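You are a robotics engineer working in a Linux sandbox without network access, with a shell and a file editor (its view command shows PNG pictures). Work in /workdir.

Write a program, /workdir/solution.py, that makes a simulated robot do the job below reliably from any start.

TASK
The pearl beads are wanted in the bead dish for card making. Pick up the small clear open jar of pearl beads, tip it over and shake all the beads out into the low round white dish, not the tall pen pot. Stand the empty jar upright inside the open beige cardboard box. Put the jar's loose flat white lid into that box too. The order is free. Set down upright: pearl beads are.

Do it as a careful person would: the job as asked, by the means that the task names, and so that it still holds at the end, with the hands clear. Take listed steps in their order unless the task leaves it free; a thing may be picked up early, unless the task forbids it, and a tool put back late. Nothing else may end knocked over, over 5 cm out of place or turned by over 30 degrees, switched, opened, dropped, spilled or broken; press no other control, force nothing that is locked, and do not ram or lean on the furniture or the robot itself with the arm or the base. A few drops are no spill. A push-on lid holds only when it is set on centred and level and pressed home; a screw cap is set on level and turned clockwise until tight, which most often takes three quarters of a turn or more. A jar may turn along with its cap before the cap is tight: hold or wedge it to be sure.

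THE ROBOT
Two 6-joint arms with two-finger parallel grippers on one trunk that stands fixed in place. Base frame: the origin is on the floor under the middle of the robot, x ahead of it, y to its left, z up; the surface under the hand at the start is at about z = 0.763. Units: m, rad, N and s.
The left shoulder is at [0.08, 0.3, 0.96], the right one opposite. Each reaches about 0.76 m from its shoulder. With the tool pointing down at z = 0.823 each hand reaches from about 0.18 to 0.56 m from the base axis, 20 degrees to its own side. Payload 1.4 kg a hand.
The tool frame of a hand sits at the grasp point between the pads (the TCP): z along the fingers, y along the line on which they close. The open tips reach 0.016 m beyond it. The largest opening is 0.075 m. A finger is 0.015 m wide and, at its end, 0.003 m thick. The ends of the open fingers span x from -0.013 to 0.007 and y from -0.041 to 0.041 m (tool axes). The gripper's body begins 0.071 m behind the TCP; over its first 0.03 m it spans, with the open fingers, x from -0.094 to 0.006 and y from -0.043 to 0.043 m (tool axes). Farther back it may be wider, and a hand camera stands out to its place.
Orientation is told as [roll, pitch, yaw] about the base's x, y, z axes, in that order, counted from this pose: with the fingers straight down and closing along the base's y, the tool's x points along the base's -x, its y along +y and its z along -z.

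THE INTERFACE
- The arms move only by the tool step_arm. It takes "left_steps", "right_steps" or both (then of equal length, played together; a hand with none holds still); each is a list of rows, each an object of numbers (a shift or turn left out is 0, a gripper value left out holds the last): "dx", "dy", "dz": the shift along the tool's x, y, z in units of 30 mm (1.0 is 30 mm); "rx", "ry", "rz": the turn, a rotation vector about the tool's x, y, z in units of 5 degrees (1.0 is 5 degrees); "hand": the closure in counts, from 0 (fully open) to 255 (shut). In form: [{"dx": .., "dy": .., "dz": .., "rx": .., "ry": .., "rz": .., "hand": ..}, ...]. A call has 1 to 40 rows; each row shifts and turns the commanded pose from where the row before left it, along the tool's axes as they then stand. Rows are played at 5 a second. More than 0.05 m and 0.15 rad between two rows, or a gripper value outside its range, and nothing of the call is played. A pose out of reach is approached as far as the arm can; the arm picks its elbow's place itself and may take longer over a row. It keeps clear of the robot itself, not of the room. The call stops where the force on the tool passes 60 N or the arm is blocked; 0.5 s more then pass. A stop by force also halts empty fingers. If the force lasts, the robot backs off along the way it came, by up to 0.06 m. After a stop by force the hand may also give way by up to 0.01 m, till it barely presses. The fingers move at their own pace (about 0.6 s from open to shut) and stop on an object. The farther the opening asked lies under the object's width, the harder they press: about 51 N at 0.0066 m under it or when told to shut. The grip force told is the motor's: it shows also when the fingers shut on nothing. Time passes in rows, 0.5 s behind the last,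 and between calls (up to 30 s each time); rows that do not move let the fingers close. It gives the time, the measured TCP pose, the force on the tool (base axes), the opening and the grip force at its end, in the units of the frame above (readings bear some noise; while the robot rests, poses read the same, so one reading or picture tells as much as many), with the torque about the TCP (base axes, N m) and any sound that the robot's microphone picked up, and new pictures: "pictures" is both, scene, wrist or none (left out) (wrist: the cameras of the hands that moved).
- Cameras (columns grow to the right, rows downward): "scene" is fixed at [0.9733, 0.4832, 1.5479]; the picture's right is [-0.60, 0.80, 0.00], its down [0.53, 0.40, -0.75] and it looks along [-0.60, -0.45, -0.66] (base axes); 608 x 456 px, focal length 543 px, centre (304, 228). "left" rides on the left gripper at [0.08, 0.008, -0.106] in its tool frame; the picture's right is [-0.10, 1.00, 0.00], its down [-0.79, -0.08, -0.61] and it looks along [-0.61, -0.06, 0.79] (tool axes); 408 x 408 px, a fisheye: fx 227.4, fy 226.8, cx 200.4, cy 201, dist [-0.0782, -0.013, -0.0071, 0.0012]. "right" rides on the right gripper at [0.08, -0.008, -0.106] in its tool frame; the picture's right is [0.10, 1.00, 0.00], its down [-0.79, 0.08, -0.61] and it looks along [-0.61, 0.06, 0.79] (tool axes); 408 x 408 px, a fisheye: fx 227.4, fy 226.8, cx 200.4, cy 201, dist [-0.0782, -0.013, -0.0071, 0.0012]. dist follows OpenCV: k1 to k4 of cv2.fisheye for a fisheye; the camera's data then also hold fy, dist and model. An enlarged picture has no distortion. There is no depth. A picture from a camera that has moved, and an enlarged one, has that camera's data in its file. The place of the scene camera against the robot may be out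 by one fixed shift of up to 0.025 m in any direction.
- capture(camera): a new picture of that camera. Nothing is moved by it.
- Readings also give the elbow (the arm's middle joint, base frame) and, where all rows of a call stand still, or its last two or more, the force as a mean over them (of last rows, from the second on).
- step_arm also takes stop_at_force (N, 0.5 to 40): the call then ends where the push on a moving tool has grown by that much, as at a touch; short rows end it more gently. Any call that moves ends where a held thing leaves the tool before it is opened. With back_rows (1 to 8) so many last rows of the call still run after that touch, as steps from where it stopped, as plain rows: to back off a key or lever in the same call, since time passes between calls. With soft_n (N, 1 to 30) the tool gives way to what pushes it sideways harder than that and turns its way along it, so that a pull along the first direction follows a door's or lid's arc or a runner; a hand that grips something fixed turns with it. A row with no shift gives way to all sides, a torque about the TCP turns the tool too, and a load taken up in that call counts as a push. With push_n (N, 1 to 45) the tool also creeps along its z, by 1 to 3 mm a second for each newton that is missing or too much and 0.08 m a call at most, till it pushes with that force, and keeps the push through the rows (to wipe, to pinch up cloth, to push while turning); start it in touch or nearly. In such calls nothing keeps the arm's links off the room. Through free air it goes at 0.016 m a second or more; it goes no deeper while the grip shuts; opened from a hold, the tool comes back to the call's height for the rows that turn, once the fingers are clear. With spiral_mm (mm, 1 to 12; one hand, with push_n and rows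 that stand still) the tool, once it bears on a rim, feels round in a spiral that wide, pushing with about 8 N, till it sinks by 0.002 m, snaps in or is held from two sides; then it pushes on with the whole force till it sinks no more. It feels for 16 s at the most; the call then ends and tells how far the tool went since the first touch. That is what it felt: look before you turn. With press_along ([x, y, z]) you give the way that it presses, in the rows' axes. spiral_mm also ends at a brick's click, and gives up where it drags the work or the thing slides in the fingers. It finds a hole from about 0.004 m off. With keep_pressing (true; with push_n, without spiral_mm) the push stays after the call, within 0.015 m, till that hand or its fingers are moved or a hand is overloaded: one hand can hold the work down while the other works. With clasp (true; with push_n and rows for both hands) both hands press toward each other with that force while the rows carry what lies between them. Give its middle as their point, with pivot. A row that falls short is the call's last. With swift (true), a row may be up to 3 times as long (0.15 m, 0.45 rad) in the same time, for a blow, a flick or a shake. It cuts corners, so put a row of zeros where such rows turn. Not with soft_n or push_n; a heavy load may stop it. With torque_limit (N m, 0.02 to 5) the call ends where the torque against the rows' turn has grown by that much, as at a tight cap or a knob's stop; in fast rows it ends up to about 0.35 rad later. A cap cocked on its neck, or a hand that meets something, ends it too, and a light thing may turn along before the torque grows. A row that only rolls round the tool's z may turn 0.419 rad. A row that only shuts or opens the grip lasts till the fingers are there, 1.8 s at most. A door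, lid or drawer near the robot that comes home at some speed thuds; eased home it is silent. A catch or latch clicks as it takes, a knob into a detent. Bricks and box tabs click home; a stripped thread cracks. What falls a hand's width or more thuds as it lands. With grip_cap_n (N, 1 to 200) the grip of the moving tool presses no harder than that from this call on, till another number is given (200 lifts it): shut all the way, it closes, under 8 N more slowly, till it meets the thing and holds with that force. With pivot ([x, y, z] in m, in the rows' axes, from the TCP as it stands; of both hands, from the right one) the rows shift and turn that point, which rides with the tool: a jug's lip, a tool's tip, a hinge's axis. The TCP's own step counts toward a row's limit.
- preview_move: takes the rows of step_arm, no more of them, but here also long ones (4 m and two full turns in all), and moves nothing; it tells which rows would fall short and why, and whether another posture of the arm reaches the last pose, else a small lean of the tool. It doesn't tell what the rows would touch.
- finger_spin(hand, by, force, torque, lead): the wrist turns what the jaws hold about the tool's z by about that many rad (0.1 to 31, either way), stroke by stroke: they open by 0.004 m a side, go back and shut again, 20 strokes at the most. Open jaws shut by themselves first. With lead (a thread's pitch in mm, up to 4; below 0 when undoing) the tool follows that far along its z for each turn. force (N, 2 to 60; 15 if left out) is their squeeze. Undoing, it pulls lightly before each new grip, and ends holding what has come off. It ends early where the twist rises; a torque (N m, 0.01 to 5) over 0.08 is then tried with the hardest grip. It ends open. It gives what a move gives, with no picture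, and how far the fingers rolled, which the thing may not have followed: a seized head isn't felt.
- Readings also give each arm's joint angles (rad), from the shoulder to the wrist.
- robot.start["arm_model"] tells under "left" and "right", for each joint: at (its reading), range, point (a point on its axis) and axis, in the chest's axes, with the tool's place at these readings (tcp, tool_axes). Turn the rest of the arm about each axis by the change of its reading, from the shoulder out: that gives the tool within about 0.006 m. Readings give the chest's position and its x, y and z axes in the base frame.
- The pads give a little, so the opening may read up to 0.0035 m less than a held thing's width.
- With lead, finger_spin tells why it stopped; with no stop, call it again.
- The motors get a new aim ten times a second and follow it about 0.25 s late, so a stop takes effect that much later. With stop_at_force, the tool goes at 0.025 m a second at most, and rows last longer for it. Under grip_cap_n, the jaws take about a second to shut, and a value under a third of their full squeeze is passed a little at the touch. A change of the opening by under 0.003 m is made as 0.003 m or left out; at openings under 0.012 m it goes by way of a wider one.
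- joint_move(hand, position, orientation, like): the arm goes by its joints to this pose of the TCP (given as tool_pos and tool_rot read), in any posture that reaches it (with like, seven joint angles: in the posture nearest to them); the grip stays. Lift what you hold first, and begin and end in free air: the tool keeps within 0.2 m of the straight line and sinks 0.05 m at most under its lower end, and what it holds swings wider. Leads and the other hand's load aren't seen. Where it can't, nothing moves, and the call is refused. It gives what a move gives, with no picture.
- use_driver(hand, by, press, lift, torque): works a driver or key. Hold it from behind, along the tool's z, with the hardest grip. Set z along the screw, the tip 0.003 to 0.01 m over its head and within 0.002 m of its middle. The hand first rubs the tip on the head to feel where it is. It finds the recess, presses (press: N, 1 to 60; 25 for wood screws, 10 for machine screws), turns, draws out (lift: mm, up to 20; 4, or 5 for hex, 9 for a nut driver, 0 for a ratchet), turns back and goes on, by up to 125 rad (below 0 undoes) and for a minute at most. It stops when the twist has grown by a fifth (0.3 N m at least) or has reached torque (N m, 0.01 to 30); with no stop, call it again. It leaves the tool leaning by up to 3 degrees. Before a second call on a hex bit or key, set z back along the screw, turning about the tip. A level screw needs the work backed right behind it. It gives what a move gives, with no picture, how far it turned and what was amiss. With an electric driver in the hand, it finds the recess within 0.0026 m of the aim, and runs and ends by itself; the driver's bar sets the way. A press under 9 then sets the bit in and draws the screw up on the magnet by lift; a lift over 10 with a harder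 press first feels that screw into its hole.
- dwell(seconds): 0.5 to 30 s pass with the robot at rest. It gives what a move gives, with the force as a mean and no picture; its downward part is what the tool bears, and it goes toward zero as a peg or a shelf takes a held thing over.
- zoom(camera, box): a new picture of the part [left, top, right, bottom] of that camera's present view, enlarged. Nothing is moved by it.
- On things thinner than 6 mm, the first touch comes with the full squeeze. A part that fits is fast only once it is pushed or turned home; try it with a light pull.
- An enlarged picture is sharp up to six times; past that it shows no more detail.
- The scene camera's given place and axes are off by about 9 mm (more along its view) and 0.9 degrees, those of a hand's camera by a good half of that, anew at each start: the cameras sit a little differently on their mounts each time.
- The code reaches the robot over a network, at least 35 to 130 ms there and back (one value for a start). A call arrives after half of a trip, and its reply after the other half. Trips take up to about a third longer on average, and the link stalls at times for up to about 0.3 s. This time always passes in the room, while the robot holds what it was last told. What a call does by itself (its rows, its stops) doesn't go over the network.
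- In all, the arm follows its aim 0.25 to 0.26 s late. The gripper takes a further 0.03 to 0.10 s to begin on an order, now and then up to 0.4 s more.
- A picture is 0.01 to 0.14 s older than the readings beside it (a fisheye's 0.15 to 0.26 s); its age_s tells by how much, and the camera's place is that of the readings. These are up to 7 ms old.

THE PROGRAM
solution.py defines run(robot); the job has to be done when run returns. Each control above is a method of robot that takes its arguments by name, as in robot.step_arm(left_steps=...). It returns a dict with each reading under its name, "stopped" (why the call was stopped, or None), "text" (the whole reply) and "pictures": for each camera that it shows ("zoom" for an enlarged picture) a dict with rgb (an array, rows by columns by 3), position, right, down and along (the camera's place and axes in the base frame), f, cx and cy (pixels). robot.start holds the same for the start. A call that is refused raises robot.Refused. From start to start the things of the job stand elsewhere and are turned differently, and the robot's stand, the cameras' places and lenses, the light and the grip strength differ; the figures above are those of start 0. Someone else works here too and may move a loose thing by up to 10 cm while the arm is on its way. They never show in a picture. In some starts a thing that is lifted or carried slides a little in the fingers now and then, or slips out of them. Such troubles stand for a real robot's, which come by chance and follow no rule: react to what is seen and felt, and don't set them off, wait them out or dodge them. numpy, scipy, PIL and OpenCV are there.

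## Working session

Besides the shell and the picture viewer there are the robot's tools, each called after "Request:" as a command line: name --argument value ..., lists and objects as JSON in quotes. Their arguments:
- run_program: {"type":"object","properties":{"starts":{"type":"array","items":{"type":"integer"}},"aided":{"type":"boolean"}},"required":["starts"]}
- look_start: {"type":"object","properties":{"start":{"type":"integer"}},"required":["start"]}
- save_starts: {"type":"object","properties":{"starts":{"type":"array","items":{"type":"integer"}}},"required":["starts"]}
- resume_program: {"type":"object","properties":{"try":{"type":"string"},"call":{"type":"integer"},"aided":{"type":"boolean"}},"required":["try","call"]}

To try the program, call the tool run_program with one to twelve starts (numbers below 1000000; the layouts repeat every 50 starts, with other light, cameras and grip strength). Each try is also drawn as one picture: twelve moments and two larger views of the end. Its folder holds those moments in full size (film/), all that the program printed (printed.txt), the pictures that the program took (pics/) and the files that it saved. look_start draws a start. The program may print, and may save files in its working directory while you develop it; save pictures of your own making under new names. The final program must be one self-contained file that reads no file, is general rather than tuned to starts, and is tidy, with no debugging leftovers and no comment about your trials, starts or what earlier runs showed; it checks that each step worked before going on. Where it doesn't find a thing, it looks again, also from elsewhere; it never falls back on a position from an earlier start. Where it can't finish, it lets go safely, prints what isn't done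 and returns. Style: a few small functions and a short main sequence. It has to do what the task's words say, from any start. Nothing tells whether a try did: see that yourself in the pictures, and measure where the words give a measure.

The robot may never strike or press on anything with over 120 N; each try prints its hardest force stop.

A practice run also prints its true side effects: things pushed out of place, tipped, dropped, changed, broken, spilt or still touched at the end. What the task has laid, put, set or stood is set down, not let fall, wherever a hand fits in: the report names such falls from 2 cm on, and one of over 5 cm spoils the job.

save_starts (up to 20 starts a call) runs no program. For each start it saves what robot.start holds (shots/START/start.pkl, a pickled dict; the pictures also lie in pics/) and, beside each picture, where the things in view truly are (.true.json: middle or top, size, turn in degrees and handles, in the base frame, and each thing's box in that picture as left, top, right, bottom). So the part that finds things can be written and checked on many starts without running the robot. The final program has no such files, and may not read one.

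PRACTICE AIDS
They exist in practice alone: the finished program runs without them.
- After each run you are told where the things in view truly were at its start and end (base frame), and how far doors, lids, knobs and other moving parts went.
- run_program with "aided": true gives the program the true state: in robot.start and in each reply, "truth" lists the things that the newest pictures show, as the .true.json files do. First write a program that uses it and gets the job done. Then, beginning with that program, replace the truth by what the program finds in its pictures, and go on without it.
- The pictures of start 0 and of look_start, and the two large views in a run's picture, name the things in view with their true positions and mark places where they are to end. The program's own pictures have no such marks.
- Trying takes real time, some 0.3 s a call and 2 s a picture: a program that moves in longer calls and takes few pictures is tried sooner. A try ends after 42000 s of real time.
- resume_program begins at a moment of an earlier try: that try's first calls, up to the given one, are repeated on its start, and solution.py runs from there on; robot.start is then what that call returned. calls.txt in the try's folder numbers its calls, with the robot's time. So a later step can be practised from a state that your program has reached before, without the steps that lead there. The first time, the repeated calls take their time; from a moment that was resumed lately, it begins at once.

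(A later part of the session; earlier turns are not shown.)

View /workdir/dev/out/a.png

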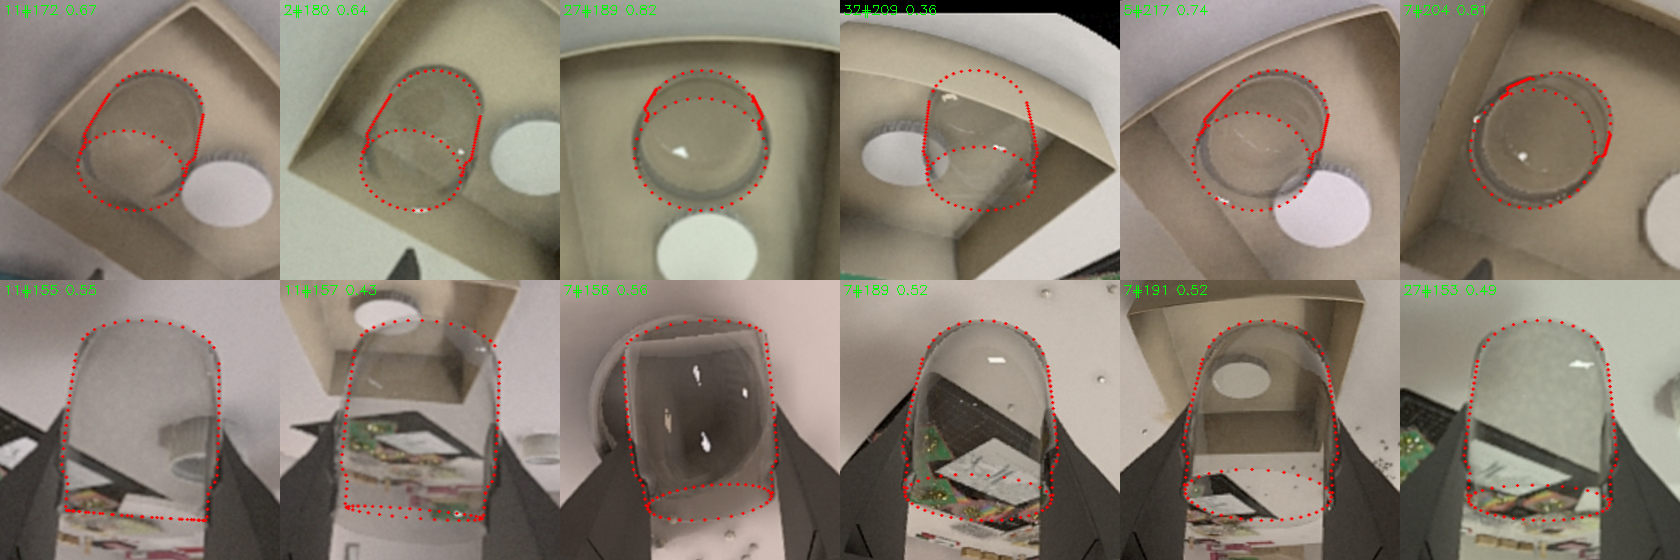

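```bash
cd /workdir && ls dev runs && cat dev/build.sh && cat dev/part_plan.py
```

```text
dev:
build.sh
clean.py
e2.py
e3.py
e4.py
e5.py
ed.py
geo.py
hooks.py
kin.py
lg.py
mont.py
mv.py
old_ctl.py
old_plan.py
old_vis.py
out
p1.py
part_ctl.py
part_plan.py
part_vis.py
pics.py
q1.py
q2.py
q3.py
show.py
sp.py
su.sh
t0.py
t1.py
t2.py
t3.py
tab.py
tp.py
tp2.py
tp3.py
v2.py
v3.py
v4.py
vz.py

runs:
003_start0
004_start10
005_start10
006_start0
006_start1
006_start3
007_start3
008_start3
009_start0
009_start1
010_start11
010_start2
010_start27
010_start32
010_start5
010_start7
011_start5
cd /workdir; cat dev/part_plan.py dev/part_vis.py dev/part_ctl.py > dev/clean.py; cat dev/clean.py dev/hooks.py > solution.py; python -c "import ast;ast.parse(open('solution.py').read())"
import cv2
import numpy as np
from scipy.ndimage import maximum_filter1d, uniform_filter1d
from scipy.spatial.transform import Rotation

UP = np.array([0.0, 0.0, 1.0])
FINGERS_DOWN = np.diag([-1.0, 1.0, -1.0])
BASES = {"left": np.array([0.06, 0.3, 0.96]), "right": np.array([0.06, -0.3, 0.96])}

RADIUS = {"jar": 0.029, "lid": 0.0295, "dish": 0.045}
HEIGHT = {"jar": 0.066, "lid": 0.012, "dish": 0.046, "box": 0.06}
BOX_HALF = np.array([0.075, 0.1075])
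BEAD_RADIUS = 0.004
WORK_AREA = (np.array([0.52, -0.04, 0.76]), 0.33, 0.6)
LEANS = np.array([0, 10, 18, 26, 33, 40, 46, 52, 57, 62])   # degrees of the fingers from the vertical
POUR_TILTS = np.arange(0, 131, 5)
LOOK_TILT = 50      # no bead leaves the jar up to this tilt
HOVER = 0.1         # height at which things are carried
AMPLE = 0.009       # safety margin that needs no bettering
HOPELESS = -0.03    # margin of what is out of reach
SEEN, SURE = 0.42, 0.58     # shares of an outline that have to show in a picture
VIEW_RADIUS = 220   # pixels of a hand camera's round picture


# ---------------------------------------------------------------- geometry
def turn(axes, degrees):
    """Rotation matrices for (arrays of) turns about the named moving axes."""
    degrees = np.asarray(degrees, float)
    shape = degrees.shape if len(axes) == 1 else degrees.shape[:-1]
    flat = Rotation.from_euler(axes, degrees.reshape(-1, len(axes)), degrees=True)
    return flat.as_matrix().reshape(shape + (3, 3))


def apply(R, v):
    return (R @ np.asarray(v, float)[..., None])[..., 0]


def bearing(hand, p):
    """Direction of a point from an arm's base, in degrees."""
    d = p - BASES[hand]
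    return np.degrees(np.arctan2(d[..., 1], d[..., 0]))


def joint_room(hand, p, R):
    """How far (rad) the arm's joints stay from their ends at these tool poses; below 0 is out of reach."""
    x, z = R[..., 0], R[..., 2]
    wrist = p - 0.166 * z - 0.0438 * x - BASES[hand]
    out = wrist * [1, 1, 0]
    span = np.linalg.norm(out, axis=-1)
    out = out / span[..., None]
    swing = np.arcsin(np.clip((z * np.cross(UP, out)).sum(-1), -1, 1))
    pitch = np.arctan2((z * out).sum(-1), z[..., 2]) % (2 * np.pi)
    level = np.cos(pitch)[..., None] * out - np.sin(pitch)[..., None] * UP
    roll = np.arctan2((np.cross(level, x) * z).sum(-1), (level * x).sum(-1))
    r, h = span - 0.02 - 0.0742 * np.sin(pitch), wrist[..., 2] - 0.0742 * np.cos(pitch)
    upper, fore = 0.264, 0.2522
    bend = np.arccos(np.clip((r * r + h * h - upper ** 2 - fore ** 2) / (2 * upper * fore), -1, 1))
    shoulder = np.arctan2(r, h) - np.arctan2(fore * np.sin(bend), upper + fore * np.cos(bend))
    stretch = 8 * (upper + fore - 0.002 - np.hypot(r, h))
    return np.min([stretch, 2.8 - bend, 1.536 + shoulder, 1.536 - abs(pitch - shoulder - bend - 0.24),
                   1.536 - abs(swing), 2.059 - abs(roll)], axis=0)


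def hand_shape(opening):
    """Balls (x, y, z, radius) in the tool frame that stand for fingers, body, wrist and camera."""
    plate = [(0.006, z) for z in np.arange(0.015, -0.08, -0.011)]
    plate += [(-0.007, 0.015), (-0.016, 0.004), (-0.025, -0.007), (-0.034, -0.018), (-0.043, -0.029),
              (-0.052, -0.04), (-0.064, -0.051), (-0.078, -0.058), (-0.094, -0.062), (-0.094, -0.075)]
    balls = [(x, side * (opening / 2 + share * np.interp(-z, [-0.016, 0.02, 0.062], [0.003, 0.009, 0.029])), z, 0)
             for x, z in plate for side in (-1, 1) for share in (0, 1)]
    balls += [(x, y, z, 0.005) for x in (-0.09, 0.002) for y in (-0.04, -0.02, 0, 0.02, 0.04) for z in (-0.075, -0.095)]
    balls += [(x, 0, -0.125, 0.009) for x in np.arange(0, 0.08, 0.012)]
    balls += [(0.086, 0, -0.12, 0.02), (-0.085, 0, -0.112, 0.018), (-0.044, 0, -0.125, 0.033), (-0.044, 0, -0.166, 0.048)]
    return np.array(balls, float)


def held_shape(name, hold):
    """Balls in the tool frame that stand for a held thing. hold is the tool's pose in the thing's frame."""
    rings = [RADIUS[name] * turn("Z", a)[:, 0] + z * UP for a in range(0, 360, 24) for z in np.linspace(0, HEIGHT[name], 5)]
    return np.pad((rings - hold[0]) @ hold[1], ((0, 0), (0, 1)))


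def placed(balls, p, R):
    return p[..., None, :] + balls[:, :3] @ np.swapaxes(R, -1, -2)


def distance(points, world, skip=()):
    """Distance of points from the things on the table. A thing's place is (x, y, z of its foot, yaw)."""
    nearest = np.full(points.shape[:-1], 1.0)
    for name, place in world.items():
        if name in skip:
            continue
        d = points - place[:3]
        if name == "box":
            aside = abs((abs(d @ turn("Z", place[3]))[..., :2] - BOX_HALF + 0.002).max(-1)) - 0.002
        else:
            aside = np.hypot(d[..., 0], d[..., 1]) - RADIUS[name]
        above = d[..., 2] - HEIGHT[name]
        gap = np.hypot(np.maximum(aside, 0), np.maximum(above, 0)) + np.minimum(np.maximum(aside, above), 0)
        nearest = np.minimum(nearest, gap)
    return nearest


def in_box(name, world):
    if name not in world or "box" not in world:
        return False
    inside = abs((world[name][:3] - world["box"][:3]) @ turn("Z", world["box"][3]))
    return bool((inside[:2] < BOX_HALF - 0.015).all())


# ---------------------------------------------------------------- planning
def grip_pose(name, foot, heading, lean):
    """Tool pose that grips a thing standing at foot, with the fingers leaning toward heading."""
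    R = turn("ZY", np.stack(np.broadcast_arrays(heading, -lean), -1)) @ FINGERS_DOWN
    if name == "lid":
        return foot + 0.0105 * UP - 0.0095 * R[..., 2], R
    return foot + 0.044 * UP + 0.004 * R[..., 2], R


def way_out(R):
    """The way from a grip into free air: up, and back the more the fingers lean."""
    return UP - 0.3 * R[..., 2] * [1, 1, 0]


def rate_grips(hand, name, feet, world):
    """Safety margins (m) and best headings for gripping or setting down a thing, by place and lean."""
    feet = np.asarray(feet)[:, None, None, :3]
    aside = np.arange(-84, 85, 12)
    heading = bearing(hand, feet) + aside
    p, R = grip_pose(name, feet, heading, LEANS[:, None])
    balls = hand_shape(0.075)
    room = np.minimum(joint_room(hand, p, R), joint_room(hand, p + HOVER * way_out(R), R))
    ok = room > 0
    margin = np.where(ok, np.minimum(0.12 * room + 0.003, 0.022), HOPELESS)
    points, out = placed(balls, p[ok], R[ok]), way_out(R[ok])[:, None]
    over_table = points[..., 2] - balls[:, 3] - feet[0, 0, 0, 2]
    gaps = [over_table[:, balls[:, 2] < -0.05].min(-1) + 0.002]
    gaps += [(distance(points + rise * out, world, [name]) - balls[:, 3]).min(-1) for rise in (0, 0.02, 0.045)]
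    margin[ok] = np.minimum(margin[ok], np.min(gaps, axis=0))
    margin -= 2e-5 * abs(aside)
    best = margin.argmax(-1)[..., None]
    return margin.max(-1), np.take_along_axis(np.broadcast_to(heading, margin.shape), best, -1)[..., 0]


def limited(rated, room):
    """Each hand's margins and headings, given the room that each place leaves."""
    return {hand: (np.minimum(m, room[:, None]) + 0.03 * room[:, None], h) for hand, (m, h) in rated.items()}


def rate_box(name, world):
    """Places in the box with, for each hand, the margins and headings of setting a thing down there."""
    grid = np.array([(x, y, 0.001) for x in np.linspace(-0.028, 0.028, 5) for y in np.linspace(-0.06, 0.06, 9)])
    spots = world["box"][:3] + grid @ turn("Z", world["box"][3]).T
    other = "jar" if name == "lid" else "lid"
    room = np.minimum((BOX_HALF - 0.003 - abs(grid[:, :2])).min(1),
                      np.linalg.norm(spots[:, :2] - world[other][:2], axis=1) - RADIUS[other]) - RADIUS[name]
    if name == "lid" and not in_box("jar", world):
        for_jar = np.max([m.max(1) for m, _ in rate_box("jar", {**world, "lid": world["jar"]})[1].values()], axis=0)
        apart = np.linalg.norm(spots[:, None] - spots, axis=-1) - RADIUS["jar"] - RADIUS["lid"]
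        room = np.minimum(room, np.minimum(apart, for_jar).max(1))
    return spots, limited({hand: rate_grips(hand, name, spots, world) for hand in BASES}, room)


def rate_table(name, world, spots, onward):
    """The same for places on the table, from which a new grip has to go on with the margins onward[hand][lean]."""
    rated = {hand: rate_grips(hand, name, spots, world) for hand in BASES}
    room = np.max([np.minimum(rated[hand][0], onward[hand]).max(1) for hand in BASES], axis=0)
    room = np.minimum(room, distance(spots + 0.005 * UP, world, [name]) - RADIUS[name] - 0.01)
    room[[in_box(name, {**world, name: spot}) for spot in spots]] = HOPELESS
    return spots, limited(rated, room)


def pour_poses(world, hold, toward, spin):
    """Tool poses (tilt, choice) that tip the jar about its lip, with the lip as low over the dish as is safe."""
    dish, (grip_p, grip_R) = world["dish"][:3], hold
    balls = np.vstack([hand_shape(0.058), held_shape("jar", hold)])
    toward, spin, tilt = np.broadcast_arrays(toward, spin, POUR_TILTS[:, None])
    tipped = turn("ZY", np.stack([toward, tilt], -1))
    jar_R = tipped @ turn("Z", spin)
    short = np.interp(tilt, [100, 130], [0.014, 0.019])[..., None]
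    foot = dish - short * turn("Z", toward)[..., 0] - apply(tipped, [0.025, 0, HEIGHT["jar"]])
    p, R = foot + apply(jar_R, grip_p), jar_R @ grip_R
    points = placed(balls, p, R)
    ground = np.full(points.shape[:-1], dish[2])
    for name in ("dish", "box"):
        near = distance(points * [1, 1, 0] + world[name][2] * UP, {name: world[name]}) < balls[:, 3] + 0.008
        ground = np.maximum(ground, dish[2] + near * HEIGHT[name])
    lip = (ground + 0.011 + balls[:, 3] - points[..., 2]).max(-1)
    lip = uniform_filter1d(maximum_filter1d(lip, 3, axis=0), 3, axis=0)
    return p + lip[..., None] * UP, R, lip


def beyond_dish(toward):
    """The shift of the tipped jar that gives the hand's camera a free view of the dish."""
    return 0.09 * turn("Z", toward)[..., 0] + 0.03 * UP


def plan_pour(hand, world, hold):
    """Margin, pouring direction and the jar's spin for the lowest pour that the arm can follow."""
    toward, start = [a.ravel() for a in np.meshgrid(np.arange(0, 360, 12), np.arange(-96, 97, 12))]
    spin = bearing(hand, world["dish"][:3]) + start - toward
    keep = np.cos(np.radians(spin)) > 0.2
    toward, spin = toward[keep], spin[keep]
    p, R, lip = pour_poses(world, hold, toward, spin)
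    early = POUR_TILTS <= LOOK_TILT
    room = np.minimum(joint_room(hand, p, R).min(0), joint_room(hand, p[early] + beyond_dish(toward), R[early]).min(0))
    drop = lip[POUR_TILTS >= 90].mean(0) - HEIGHT["dish"]
    margin = np.where(room > 0.02, np.minimum(0.1 * room, 0.014) + 0.3 * (0.04 - drop), HOPELESS)
    best = margin.argmax()
    return margin[best], toward[best], spin[best]


def rate_aim(name, world, full):
    """For each hand and lean, the margin of what is next to do with a thing: pouring from it, or boxing it."""
    if name == "jar" and full:
        holds = [grip_pose("jar", np.zeros(3), 0, lean) if lean > 55 else None for lean in LEANS]
        return {hand: [plan_pour(hand, world, hold)[0] if hold else HOPELESS for hold in holds] for hand in BASES}
    return {hand: margins.max(0) for hand, (margins, _) in rate_box(name, world)[1].items()}


def plan_grip(name, world, spots, full):
    """Margin, hand and lean to pick a thing up with: for its aim, or for a better place if that is much safer."""
    def best(onward):
        margins = {hand: np.minimum(rate_grips(hand, name, [world[name]], world)[0][0], onward[hand]) - 2e-5 * LEANS
                   for hand in BASES}
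        return max((m.max(), hand, m.argmax()) for hand, m in margins.items())

    aim = rate_aim(name, world, full)
    direct = best(aim)
    if direct[0] >= AMPLE:
        return direct
    relayed = best({hand: m.max(0) for hand, (m, _) in rate_table(name, world, spots, aim)[1].items()})
    return relayed if relayed[0] > direct[0] + 0.004 else direct


def plan_put(hand, lean, name, world, spots, full):
    """Margin, place and heading to set a held thing down with: in the box, or where a new grip does much better."""
    def best(places, rated):
        margins, headings = rated[hand]
        i = margins[:, lean].argmax()
        return margins[i, lean], places[i], headings[i, lean]

    direct = (-1, None, None) if name == "jar" and full else best(*rate_box(name, world))
    if direct[0] >= AMPLE:
        return direct
    relayed = best(*rate_table(name, world, spots, rate_aim(name, world, full)))
    return relayed if relayed[0] > direct[0] + 0.004 else direct


def spots_between(world):
    """Places between the things, which are sure to be on the table."""
    shares = np.array([w for w in np.ndindex(7, 7, 7, 7) if sum(w) == 6]) / 6
    return shares @ np.array(list(world.values()))[:, :3]
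```

```bash
cd /workdir && cat dev/part_vis.py
```

```text
# ---------------------------------------------------------------- vision
def project(pic, points):
    """Pixel columns and rows of points."""
    x, y, z = np.moveaxis((points - pic["position"]) @ np.array([pic["right"], pic["down"], pic["along"]]).T, -1, 0)
    if "dist" in pic:
        r = np.hypot(x, y) + 1e-9
        angle = np.minimum(np.arctan2(r, z), 1.3)
        scale = angle * np.polyval([*pic["dist"][::-1], 1], angle ** 2) / r
    else:
        scale = 1 / np.maximum(z, 1e-3)
    return pic["cx"] - 0.5 + pic["f"] * scale * x, pic["cy"] - 0.5 + pic.get("fy", pic["f"]) * scale * y


def seen_from(pic, p, R):
    """The same picture with its camera told in the frame (p, R)."""
    return {**pic, "position": (pic["position"] - p) @ R, **{k: pic[k] @ R for k in ("right", "down", "along")}}


def sample(image, u, v):
    return cv2.remap(image, np.float32(u), np.float32(v), cv2.INTER_LINEAR)


def edge_field(pic):
    """Thin edges as vectors at twice their direction's angle, of length up to 1 for clear edges."""
    grey = cv2.GaussianBlur(pic["rgb"].mean(2, dtype=np.float32), (0, 0), 0.9)
    gx, gy = cv2.Scharr(grey, -1, 1, 0) / 32, cv2.Scharr(grey, -1, 0, 1) / 32
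    ridge = cv2.Canny(np.int16(gx * 100), np.int16(gy * 100), 1, 1, L2gradient=True) > 0
    gx, gy = gx / (grey + 40), gy / (grey + 40)
    strength = np.hypot(gx, gy)
    noise = 0.002 + 4 * np.percentile(strength[grey > 25], 20)
    weight = ridge * pic.get("free", 1) / (strength ** 2 + noise ** 2)
    return np.float32(np.dstack([gx * gx - gy * gy, 2 * gx * gy]) * weight[..., None])


def polyline(corners, step):
    """Points along a line through corners, each with its direction: (n, 2, 3)."""
    pieces = []
    for a, b in zip(np.array(corners[:-1], float), np.array(corners[1:], float)):
        length = np.linalg.norm(b - a)
        n = max(1, round(length / step))
        pieces += [(a + (b - a) * (i + 0.5) / n, (b - a) / length) for i in range(n)]
    return np.array(pieces)


def arc(radius, z, half=180):
    """An arc about the z axis, centred on the side that faces the camera (+x)."""
    a = np.radians(np.linspace(-half, half, half // 5 + 1))
    return polyline(np.c_[radius * np.cos(a), radius * np.sin(a), z + 0 * a], 1)


def flanks(profile, eye):
    """The two side outlines of a round thing with this (radius, z) profile, seen from eye metres off its axis."""
    a = np.arccos(min(profile[0][0] / eye, 1))
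    return np.vstack([polyline([(r * np.cos(a), side * r * np.sin(a), z) for r, z in profile], 0.003) for side in (-1, 1)])


def outline(name, eye):
    """The edges that a thing shows."""
    if name == "jar":
        return np.vstack([flanks([(0.029, 0.004), (0.029, 0.051), (0.0262, 0.055), (0.0262, 0.066)], eye),
                          arc(0.0258, 0.066), arc(0.028, 0.001, 70)])
    if name == "lid":
        return np.vstack([arc(0.0292, 0.012), arc(0.0297, 0.0, 60)])
    if name == "dish":
        return np.vstack([arc(0.045, 0.0445), arc(0.0406, 0.0455), arc(0.0416, 0.002, 60),
                          flanks([(0.0422, 0.005), (0.0442, 0.036)], eye)])
    if name == "box":
        corners = np.array([(1, 1), (-1, 1), (-1, -1), (1, -1), (1, 1)]) * (BOX_HALF - 0.001)
        return np.vstack([polyline([(*c, 0.06) for c in corners], 0.01), polyline([(*c, 0) for c in corners], 0.016),
                          *[polyline([(*c, 0), (*c, 0.06)], 0.012) for c in corners[:4]]])
    finger = [(-0.05, 0.039, -0.038), (-0.007, 0.0379, 0.0163), (0.005, 0.0379, 0.0163), (0.005, 0.0408, 0.0163),
              (0.006, 0.0455, -0.012), (0.006, 0.061, -0.05)]
    return np.vstack([polyline([(x, side * y, z) for x, y, z in finger], 0.002) for side in (-1, 1)])


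def attitude(pic, name, poses):
    """Rotations for poses (x, y, z, yaw, tilt about x, tilt about y); round things face the camera."""
    yaw = poses[:, 3]
    if name in RADIUS:
        to_camera = pic["position"] - poses[:, :3]
        yaw = np.degrees(np.arctan2(to_camera[:, 1], to_camera[:, 0]))
    return turn("XYZ", np.c_[poses[:, 4:], yaw])


def support(pic, field, name, poses, thin=1):
    """For each pose, the share of the thing's outline that lies on edges running the same way."""
    model = outline(name, np.linalg.norm(pic["position"][:2] - poses[:, :2].mean(0)))[::thin]
    R = attitude(pic, name, poses)
    u, v = project(pic, placed(model[:, 0], poses[:, :3], R))
    du, dv = np.subtract(project(pic, placed(model[:, 0] + 1e-3 * model[:, 1], poses[:, :3], R)), (u, v))
    edge = sample(field, u, v)
    match = np.clip((edge[..., 0] * (dv * dv - du * du) - edge[..., 1] * 2 * du * dv) / (du * du + dv * dv + 1e-9), -1, 1)
    counts = np.ones_like(match)
    if name == "box":
        eye, points = ((pic["position"] - poses[:, :3])[:, None] @ R), model[:, 0]
        share = (HEIGHT["box"] - points[:, 2]) / np.maximum(eye[..., 2] - points[:, 2], 1e-3)
        crossing = points[:, :2] + share[..., None] * (eye[..., :2] - points[:, :2])
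        outer_face = (abs(points[:, :2]) > BOX_HALF - 0.002) & (np.sign(points[:, :2]) * eye[..., :2] > BOX_HALF)
        counts = counts * ((abs(crossing) < BOX_HALF).all(-1) | outer_face.any(-1))
    hidden = 1 - sample(pic["free"], u, v) if "free" in pic else 0
    return ((match + 0.3 * hidden) * counts).sum(1) / counts.sum(1)


def blurred(field, sigma):
    return cv2.GaussianBlur(field, (0, 0), sigma) * (2.5 * sigma)


def fit(pic, field, name, guess, spread):
    """Best pose near guess and its support, by a coarse-to-fine random search. spread: the guess's uncertainty."""
    random, spread = np.random.default_rng(0), np.array(spread, float)
    pixels_per_m = pic["f"] / np.linalg.norm(pic["position"] - guess[:3])
    poses = guess + spread * random.normal(size=(12000, 6))
    for step in 0.3 * 0.68 ** np.arange(9):
        sigma = np.clip(0.6 * step * spread[:2].max() * pixels_per_m, 1.0, 0.003 * pixels_per_m + 1)
        prior = 0.004 * (((poses - guess) / (spread + 1e-9)) ** 2).sum(1)
        scores = support(pic, blurred(field, sigma), name, poses, 3 if len(poses) > 5000 else 1) - prior
        elite = poses[np.argsort(-scores)[:40]]
        mixed = 0.5 * (elite[random.integers(40, size=1200)] - elite[random.integers(40, size=1200)]) * (step < 0.1)
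        poses = np.vstack([elite, np.repeat(elite, 30, 0) + mixed + step * spread * random.normal(size=(1200, 6))])
    best = elite[:8].mean(0) if np.ptp(elite[:8, :3], axis=0).max() < 0.003 else elite[0]
    return best, support(pic, blurred(field, 1.3), name, best[None])[0]


def patch_colour(pic, points, radius):
    """Mean colour and roughness of the picture around points."""
    rgb = np.float32(pic["rgb"]) + 5
    sigma = radius * pic["f"] / np.linalg.norm(points.mean(0) - pic["position"])
    grey = np.log(rgb.mean(2))
    rough = abs(cv2.GaussianBlur(grey, (0, 0), 0.08 * sigma + 0.3) - cv2.GaussianBlur(grey, (0, 0), 0.3 * sigma + 0.6))
    u, v = project(pic, points[:, None])
    return [sample(cv2.GaussianBlur(layer, (0, 0), sigma), u, v)[:, 0] for layer in (rgb, rough)]


def candidates(pic, field, name, area, count=5):
    """The likeliest poses of a thing in an area of the table: its middle and how far it runs in x and y."""
    step = 0.01 if name == "box" else 0.005
    feet = area[0] + np.array([(x, y, 0) for x in np.arange(-area[1], area[1], step) for y in np.arange(-area[2], area[2], step)])
    colour, rough = patch_colour(pic, feet + (0.05 if name == "box" else 0.015) * UP, 0.012)
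    lit = colour.mean(1) > 0.6 * np.percentile(colour.mean(1), 90)
    tint = np.log(colour[:, 0] / (colour[:, 2] + 1e-3) + 1e-3)
    tint -= np.median(tint[lit])
    poses = np.pad(feet, ((0, 0), (0, 3)))
    if name == "box":
        poses = np.vstack([poses[(tint > 0.1) & (rough < 0.04)] + [0, 0, 0, yaw, 0, 0] for yaw in range(0, 180, 6)])
    else:
        poses = poses[(abs(tint) < 0.2) & (colour.mean(1) > 20)]
    if not len(poses):
        return []
    soft = blurred(field, max(1.0, 0.45 * step * pic["f"] / np.linalg.norm(pic["position"] - feet.mean(0))))
    scores = np.concatenate([support(pic, soft, name, part, 2) for part in np.array_split(poses, len(poses) // 8000 + 1)])
    found = []
    while len(found) < count and scores.max() > 0:
        found.append(poses[scores.argmax()])
        scores[np.linalg.norm(poses[:, :2] - found[-1][:2], axis=1) < 0.025] = 0
    return found


def bead_likeness(pic):
    """How much the low corner of the tipped jar looks as if a bead lay there. The camera is told in the jar's frame."""
    centres = np.array([r * turn("Z", a)[:, 0] + z * UP for r in np.arange(0.019, 0.0255, 0.001)
                        for a in np.arange(-70, 71, 1.5) for z in np.arange(0.005, 0.0115, 0.0005)])
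    u, v = project(pic, centres[:, None])
    radius = pic["f"] * BEAD_RADIUS / np.linalg.norm(centres - pic["position"], axis=1)[:, None]
    a = np.linspace(0, 2 * np.pi, 24, endpoint=False)
    edge = sample(blurred(edge_field(pic), 0.8), u + radius * np.cos(a), v + radius * np.sin(a))
    return (edge[..., 0] * np.cos(2 * a) + edge[..., 1] * np.sin(2 * a)).mean(1).max()
```

```bash
cd /workdir && cat dev/part_ctl.py
```

```text
# ---------------------------------------------------------------- the arms
class Trouble(Exception):
    """A step did not work."""


class Arm:
    """One arm, with its camera and what it holds."""

    def __init__(self, robot, hand):
        self.robot, self.hand, self.reading = robot, hand, robot.start
        self.held = self.hold = self.camera_error = None

    def read(self, key):
        return self.reading[f"{self.hand}_{key}"]

    def pose(self):
        return np.array(self.read("tool_pos")), Rotation.from_euler("xyz", self.read("tool_rot")).as_matrix() @ FINGERS_DOWN

    def held_frame(self):
        """Foot and axes of the held thing."""
        p, R = self.pose()
        axes = R @ self.hold[1].T
        return p - axes @ self.hold[0], axes

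    def holding_pose(self, foot, heading):
        axes = turn("Z", heading)
        return foot[:3] + axes @ self.hold[0], axes @ self.hold[1]

    def lean(self):
        """Which of the LEANS the fingers have against the held thing."""
        return abs(LEANS - np.degrees(np.arccos(-self.hold[1][2, 2]))).argmin()

    def play(self, rows, **options):
        """Plays rows; false if they ended at a touch that was asked for."""
        for i in range(0, len(rows), 40):
            self.reading = self.robot.step_arm(**{f"{self.hand}_steps": rows[i:i + 40]}, **options)
            if self.held and self.read("grip_width") < 0.045:
                raise Trouble(f"the {self.held} slipped out of the fingers")
            if self.reading["stopped"] and "stop_at_force" in options:
                return False
            if self.reading["stopped"]:
                raise Trouble(f"the {self.hand} arm stopped: {self.reading['stopped']}")
        return True

    def follow(self, poses, **options):
        (p, R), rows = self.pose(), []
        for next_p, next_R in poses:
            step = [*((next_p - p) @ R / 0.03), *Rotation.from_matrix(R.T @ next_R).as_rotvec(degrees=True) / 5]
            n = int(max(np.linalg.norm(step[:3]), np.linalg.norm(step[3:])) / 1.62) + 1
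            rows += [dict(zip(("dx", "dy", "dz", "rx", "ry", "rz"), (float(s) / n for s in step)))] * n
            p, R = next_p, next_R
        return self.play(rows, **options)

    def go(self, p, R, step=0.03, within=0.01):
        """Moves in a line, gently at both ends, and makes up for what the soft joints fall short."""
        for _ in range(4):
            here, axes = self.pose()
            first, last = (Rotation.from_matrix(M @ FINGERS_DOWN).as_euler("xyz") for M in (axes, R))
            n = int(1.57 * max(np.linalg.norm(p - here) / step, np.linalg.norm(last - first) / 0.13)) + 1
            shares = 0.5 - 0.5 * np.cos(np.pi * np.arange(1, n + 1) / n)
            self.follow([(here + s * (p - here), Rotation.from_euler("xyz", first + s * (last - first)).as_matrix() @ FINGERS_DOWN)
                         for s in shares])
            if np.linalg.norm(self.pose()[0] - p) < within:
                break

    def go_toward(self, p, R, offset, **options):
        """Goes to p plus as much of offset as the arm reaches."""
        ends = p + np.linspace(1, 0, 11)[:, None] * offset
        self.go(ends[np.minimum(joint_room(self.hand, ends, R), 0.03).argmax()], R, **options)

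    def lower(self, height, doubt):
        """Lowers the hand till it is borne, which should be within doubt of height."""
        for _ in range(3):
            p, R = self.pose()
            depths = np.arange(0.002, p[2] - height + doubt + 0.012, 0.002)
            self.follow([(p - depth * UP, R) for depth in depths], stop_at_force=5)
            if self.pose()[0][2] < height + doubt:
                return bool(self.reading["stopped"])
        return False

    def fingers(self, opening):
        self.play([{"hand": round(255 * (1 - opening / 0.075))}] * 2)

    def picture(self, blank_held=True):
        """The hand's view, from where its camera truly sits, with the hand and its load blanked out."""
        pic, (p, R) = self.robot.capture(camera=self.hand)["pictures"][self.hand], self.pose()
        pic["position"] = pic["position"] - R @ self.camera_error
        free = cv2.circle(np.zeros(pic["rgb"].shape[:2], np.float32), (round(pic["cx"]), round(pic["cy"])), VIEW_RADIUS, 1, -1)
        balls = hand_shape(self.read("grip_width"))
        balls = balls[balls[:, 2] > -0.1]
        parts = [balls[balls[:, 1] > 0.025], balls[balls[:, 1] < -0.025], balls[balls[:, 2] < -0.07]]
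        for part in parts + ([held_shape(self.held, self.hold)] if self.held and blank_held else []):
            cv2.fillConvexPoly(free, cv2.convexHull(np.int32(np.stack(project(pic, placed(part, p, R)), -1))), 0)
        return {**pic, "free": cv2.erode(free, np.ones((7, 7), np.uint8))}

    def calibrate(self):
        """Finds how the camera sits on its mount, by the open fingers."""
        pic = seen_from(self.robot.capture(camera=self.hand)["pictures"][self.hand], *self.pose())
        return fit(pic, edge_field(pic), "fingers", np.zeros(6), [0.005, 0.005, 0.005, 0, 0, 0])


def park(arm, wide=False):
    """Takes a hand up and out of the way, with what it holds upright."""
    p, R = arm.pose()
    if p[2] < 0.89:
        arm.go_toward(p, R, (0.9 - p[2]) * way_out(R), step=0.015)
    heading = np.sign(BASES[arm.hand][1]) * (75 if wide else 35)
    R = turn("Z", heading) @ (arm.hold[1] if arm.held else FINGERS_DOWN)
    arm.go(BASES[arm.hand] + turn("Z", heading) @ [0.24, 0, 0.02] + 0.24 * (R[:, 2] + UP) * [1, 1, -0.4], R, 0.045, 0.03)


def look_at(arms, point):
    """Takes the nearer free hand to where its camera looks down on a point, and returns that arm."""
    arm = min((arm for arm in arms if not arm.held), key=lambda arm: np.linalg.norm(point - BASES[arm.hand]))
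    R = grip_pose("lid", point, bearing(arm.hand, point), LEANS)[1]
    p = point + 0.14 * UP - 0.09 * R[..., 2] * [1, 1, 0]
    i = np.minimum(joint_room(arm.hand, p, R), 0.1).argmax()
    for other in arms:
        if other is not arm:
            park(other)
    arm.go(p[i], R[i], 0.04)
    return arm


# ---------------------------------------------------------------- finding things
class Table:
    """What is known of the things. A place is (x, y, z of the foot, yaw), as the arms reckon."""

    def __init__(self):
        self.world, self.spots, self.full = {}, None, True
        self.scene_error, self.landmark, self.ruled_out = np.zeros(3), None, []

    def note(self, name, place):
        """Takes a new place for a thing; the box takes along what is in it."""
        if name == "box" and name in self.world:
            old = self.world[name]
            yaw = (place[3] - old[3] + 90) % 180 - 90
            for other in ("jar", "lid"):
                if in_box(other, self.world):
                    self.world[other][:3] = place[:3] + turn("Z", yaw) @ (self.world[other] - old)[:3]
            place = np.r_[place[:3], old[3] + yaw]
        self.world[name] = place

    def shift(self, by):
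        """Follows the arms' own error of position, which is the same for all things near by."""
        self.scene_error += by
        for place in [*self.world.values(), *self.spots]:
            place[:3] += by


def spread_of(name, doubt, tilt):
    return [doubt, doubt, min(doubt, 0.011), 3.5 * (name == "box"), tilt, tilt]


def close_up(robot, pic, name, guess):
    """Fits a thing in an enlarged part of the scene picture."""
    u, v = project(pic, guess[:3] + HEIGHT[name] / 2 * UP)
    half = max(38, (0.17 if name == "box" else 0.075) * pic["f"] / np.linalg.norm(guess[:3] - pic["position"]))
    rows, columns = pic["rgb"].shape[:2]
    if not (0 < u < columns and 0 < v < rows):
        return guess, 0
    box = np.clip([u - half, v - half, u + half, v + half], 0, [columns, rows] * 2)
    zoom = robot.zoom(camera="scene", box=[int(b) for b in box])["pictures"]["zoom"]
    return fit(zoom, edge_field(zoom), name, guess, spread_of(name, 0.01, 0))


def survey(robot, table, names, found):
    """Adds the things that the scene camera shows to found, at the places that it tells."""
    pic = robot.capture(camera="scene")["pictures"]["scene"]
    field = edge_field(pic)
    for name in names:
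        guesses = candidates(pic, field, name, WORK_AREA)
        if name in table.world:
            guesses.append(np.r_[table.world[name] - np.r_[table.scene_error, 0], 0, 0])
        options = sorted((fit(pic, field, name, guess, spread_of(name, 0.005, 0)) for guess in guesses), key=lambda o: -o[1])
        taken = {**found, **{name: place for other, place in table.ruled_out[-3:] if other == name}}
        options = [guess for guess, _ in options if distance(guess[:3] + 0.005 * UP, taken) > 0.012]
        best = (None, SEEN)
        for guess in options[:3]:
            best = max(best, close_up(robot, pic, name, guess), key=lambda o: o[1])
            if best[1] > SURE:
                break
        if best[0] is not None:
            ray = best[0][:3] - pic["position"]
            found[name] = np.r_[pic["position"] + ray * (WORK_AREA[0][2] - pic["position"][2]) / ray[2], best[0][3]]


def sight(arm, pic, name, place, doubt):
    """Place and support of a thing within about doubt of place, in the hand's picture."""
    pose, share = fit(pic, edge_field(pic), name, np.r_[place[:4], 0, 0], spread_of(name, doubt, 3))
    tcp = arm.pose()[0]
    return np.r_[tcp + (pose[:3] - tcp) @ turn("XY", pose[4:]), pose[3]], share


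def search(arm, pic, name, area):
    """The same for a thing anywhere in an area."""
    options = [sight(arm, pic, name, guess, 0.01) for guess in candidates(pic, edge_field(pic), name, area, 4)]
    return max(options, key=lambda o: o[1], default=(None, 0))


def look_around(robot, arms, table):
    """Finds what stands on the table: by the scene camera, again with the arms farther off, then by the hands."""
    held, world, found = [arm.held for arm in arms], table.world, {}
    names = [name for name in ("box", "dish", "jar", "lid") if name not in held and not in_box(name, world)]
    for wide in (False, True):
        if any(name not in found and not (wide and name in world) for name in names):
            for arm in arms:
                park(arm, wide)
            survey(robot, table, [name for name in names if name not in found], found)
    if table.landmark in found:
        table.shift((world[table.landmark] - found[table.landmark])[:3] - table.scene_error)
    table.landmark = None
    for name, place in found.items():
        table.note(name, place + np.r_[table.scene_error, 0])
    lookouts = [world["box"][:3]] if "box" in world else []
    for point in lookouts + [WORK_AREA[0] + [x, y, 0] for x, y in ((0, 0.12), (-0.08, 0.32), (0.1, -0.05), (-0.08, -0.28))]:
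        missing = [name for name in names if name not in world]
        if missing:
            arm = look_at(arms, point)
            pic = arm.picture()
            for name in missing:
                place, share = search(arm, pic, name, (point, 0.2, 0.2))
                if share > SURE:
                    table.note(name, place)
    if any(name not in world for name in names):
        raise Trouble("not found: " + ", ".join(name for name in names if name not in world))
    if table.spots is None:
        table.spots = spots_between(world)


def home_in(arm, table, name, doubt):
    """Measures a thing's place with the hand's camera; if it stands well off, all has to be looked over again."""
    pic, old = arm.picture(), table.world[name].copy()
    place, share = sight(arm, pic, name, old, doubt)
    if share < SURE and doubt > 0.01:
        place, share = max((place, share), search(arm, pic, name, (old[:3], 0.13, 0.13)), key=lambda o: o[1])
    if share < SEEN:
        if doubt > 0.01:
            table.ruled_out.append((name, table.world.pop(name) - np.r_[table.scene_error, 0]))
        raise Trouble(f"the {name} is not where it was")
    if np.linalg.norm((place - old)[:2]) > 0.03:
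        table.note(name, place)
        table.landmark = name
        raise Trouble(f"the {name} stands elsewhere")
    table.shift((place - old)[:3])
    table.note(name, place)


def check_hold(arm):
    """Looks whether the held thing has slid in the fingers, and follows it."""
    pic = seen_from(arm.picture(blank_held=False), *arm.held_frame())
    field = edge_field(pic)
    _, unmoved = fit(pic, field, arm.held, np.zeros(6), [0.001, 0.001, 0.001, 0, 0.7, 1])
    pose, moved = fit(pic, field, arm.held, np.zeros(6), [0.006, 0.001, 0.006, 0, 0.7, 7])
    if moved > unmoved + 0.02 + 6 * np.linalg.norm(pose[:3]) + 0.005 * abs(pose[5]):
        tilt = turn("XY", pose[4:])
        arm.hold = (arm.hold[0] - pose[:3]) @ tilt, tilt.T @ arm.hold[1]


# ---------------------------------------------------------------- handling
def pick(arms, table, name):
    """Picks a thing up, with the hand and grip that suit what follows, and returns that arm."""
    world = table.world
    margin, hand, lean = plan_grip(name, world, table.spots, table.full)
    arm = next(arm for arm in arms if arm.hand == hand)
    for other in arms:
        if other is not arm:
            park(other)

    def best_grip():
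        margins, headings = rate_grips(hand, name, [world[name]], world)
        return margins[0, lean], headings[0, lean]

    def approach(rise, step, within):
        p, R = grip_pose(name, world[name][:3], heading, LEANS[lean])
        arm.go_toward(p, R, rise * way_out(R), step=step, within=within)

    heading = best_grip()[1]
    approach(HOVER + 0.01, 0.035, 0.01)
    home_in(arm, table, name, 0.02)
    margin, heading = best_grip()
    if margin < -0.008:
        table.landmark = name
        raise Trouble(f"no safe grip on the {name}")
    approach(HOVER, 0.02, 0.01)
    for rise, doubt in ((0.015 + HEIGHT[name] / 2, 0.008), (0.004, 0.004)):
        approach(rise, 0.012, 0.003)
        home_in(arm, table, name, doubt)
    approach(0, 0.008, 0.0025)
    axes, (p, R) = turn("Z", heading), arm.pose()
    arm.fingers(0)
    if not 0.05 < arm.read("grip_width") < 0.063:
        raise Trouble(f"the fingers missed the {name}")
    arm.held, arm.hold = name, ((p - world[name][:3]) @ axes * [1, 0, 1], axes.T @ R)
    arm.go_toward(p, R, HOVER * way_out(R), step=0.012)
    check_hold(arm)
    return arm


def let_go(arm):
    """Opens the fingers a little, draws them up and away, and opens them fully."""
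    arm.held = None
    arm.fingers(0.069)
    p, R = arm.pose()
    arm.go_toward(p, R, HOVER * way_out(R), step=0.012)
    arm.fingers(0.075)


def set_down(arm, table, spot, heading, doubt):
    """Sets the held thing on a spot, feeling for the surface."""
    p, R = arm.holding_pose(spot, heading)
    arm.go_toward(p, R, HOVER * way_out(R), within=0.005)
    arm.go(p + 0.06 * way_out(R), R, 0.012, 0.003)
    arm.go(p + (doubt + 0.006) * UP, R, 0.012, 0.006)
    if not arm.lower(p[2], doubt):
        raise Trouble(f"the {arm.held} does not come to rest where it should")
    table.world[arm.held] = np.r_[arm.held_frame()[0], 0]
    let_go(arm)


def put(arm, table):
    """Sets the held thing into the box, or on the way to its aim where a new grip is needed."""
    name, world = arm.held, table.world
    margin, spot, heading = plan_put(arm.hand, arm.lean(), name, world, table.spots, table.full)
    if in_box(name, {**world, name: spot}):
        p, R = arm.holding_pose(spot, heading)
        arm.go_toward(p + HOVER * way_out(R), R, 0.02 * UP - 0.1 * R[:, 2] * [1, 1, 0])
        check_hold(arm)
        home_in(arm, table, "box", 0.015)
        margin, spot, heading = plan_put(arm.hand, arm.lean(), name, world, table.spots, table.full)
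    if margin < -0.008:
        raise Trouble(f"no safe place for the {name}")
    set_down(arm, table, spot, heading, 0.013 if in_box(name, {**world, name: spot}) else 0.024)
    if not in_box(name, world):
        home_in(arm, table, name, 0.008)


def pour(arm, table, shake):
    """Tips the jar out over the dish, shakes it, and looks whether a bead is left."""
    _, toward, spin = plan_pour(arm.hand, table.world, arm.hold)
    look = LOOK_TILT // 5

    def path():
        p, R, _ = pour_poses(table.world, arm.hold, toward, spin)
        return list(zip(p[:, 0], R[:, 0]))

    start = [(p + beyond_dish(toward), R) for p, R in path()[:look + 1]]
    arm.go(*start[0], 0.02)
    arm.follow(start[1:])
    try:
        arm.go(*start[-1])
        check_hold(arm)
        home_in(arm, table, "dish", 0.015)
        poses = path()
        arm.go(*poses[look], 0.012, 0.004)
        arm.follow(poses[look + 1:look + 4])
        for pose in poses[look + 4:]:
            arm.go(*pose, 0.005, 0.005)
        p, R = poses[-1]
        for swing in np.array([shake, shake + 0.002])[:, None] * turn("Z", toward)[:, 0]:
            arm.picture()
            arm.follow([(p + swing, R), (p - swing, R)] * 4 + [(p, R)])
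            arm.go(p, R, 0.005, 0.005)
        arm.picture()
        arm.follow(poses[-2:look + 3:-1])
        check_hold(arm)
        likeness = bead_likeness(seen_from(arm.picture(blank_held=False), *arm.held_frame()))
        table.full = likeness > 0.4
    finally:
        foot, axes = arm.held_frame()
        tilt = np.degrees(np.arccos(axes[2, 2]))
        back = turn("Z", toward) @ turn("Y", -tilt) @ turn("Z", -toward)
        if arm.read("grip_width") > 0.045:
            arm.go(arm.pose()[0] + 0.04 * UP, back @ arm.pose()[1])


def check_box(arms, table):
    """Looks into the box from above; what is not seen there has to be found anew."""
    arm = look_at(arms, table.world["box"][:3])
    home_in(arm, table, "box", 0.015)
    pic = arm.picture()
    for name in ("lid", "jar"):
        if in_box(name, table.world):
            place, share = sight(arm, pic, name, table.world.pop(name), 0.01)
            if share > SEEN:
                table.note(name, place)
    park(arm)


def recover(arms, table):
    """Frees the fingers that hold nothing."""
    for arm in arms:
        arm.reading = arm.robot.dwell(seconds=1)
        if arm.held and arm.read("grip_width") < 0.045:
            table.world[arm.held] = np.r_[arm.held_frame()[0][:2], table.spots[0, 2], 0]
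            arm.held = None
        if not arm.held:
            arm.fingers(0.075)


def undone(table):
    jobs = {"emptying the jar into the dish": not table.full,
            "standing the jar in the box": in_box("jar", table.world), "putting the lid in the box": in_box("lid", table.world)}
    return [job for job, done in jobs.items() if not done]


def next_step(robot, arms, table):
    """Takes the lid, or else the jar, one move nearer to its end."""
    look_around(robot, arms, table)
    arm = next((arm for arm in arms if arm.held), None) or pick(arms, table, "jar" if in_box("lid", table.world) else "lid")
    name = arm.held
    if name == "jar" and table.full:
        margin = plan_pour(arm.hand, table.world, arm.hold)[0]
        if margin >= AMPLE or margin + 0.004 >= plan_put(arm.hand, arm.lean(), name, table.world, table.spots, True)[0]:
            for shake in (0.01, 0.013, 0.016):
                if table.full:
                    pour(arm, table, shake)
            table.full = False
    put(arm, table)
    if in_box(name, table.world):
        check_box(arms, table)


def run(robot):
    arms, table = [Arm(robot, hand) for hand in BASES], Table()
    for arm in arms:
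        arm.camera_error = arm.calibrate()[0][:3]
    for _ in range(12):
        if not undone(table):
            break
        try:
            next_step(robot, arms, table)
        except Trouble as trouble:
            print("Trouble:", trouble)
            recover(arms, table)
    print("Not done:", undone(table))
```

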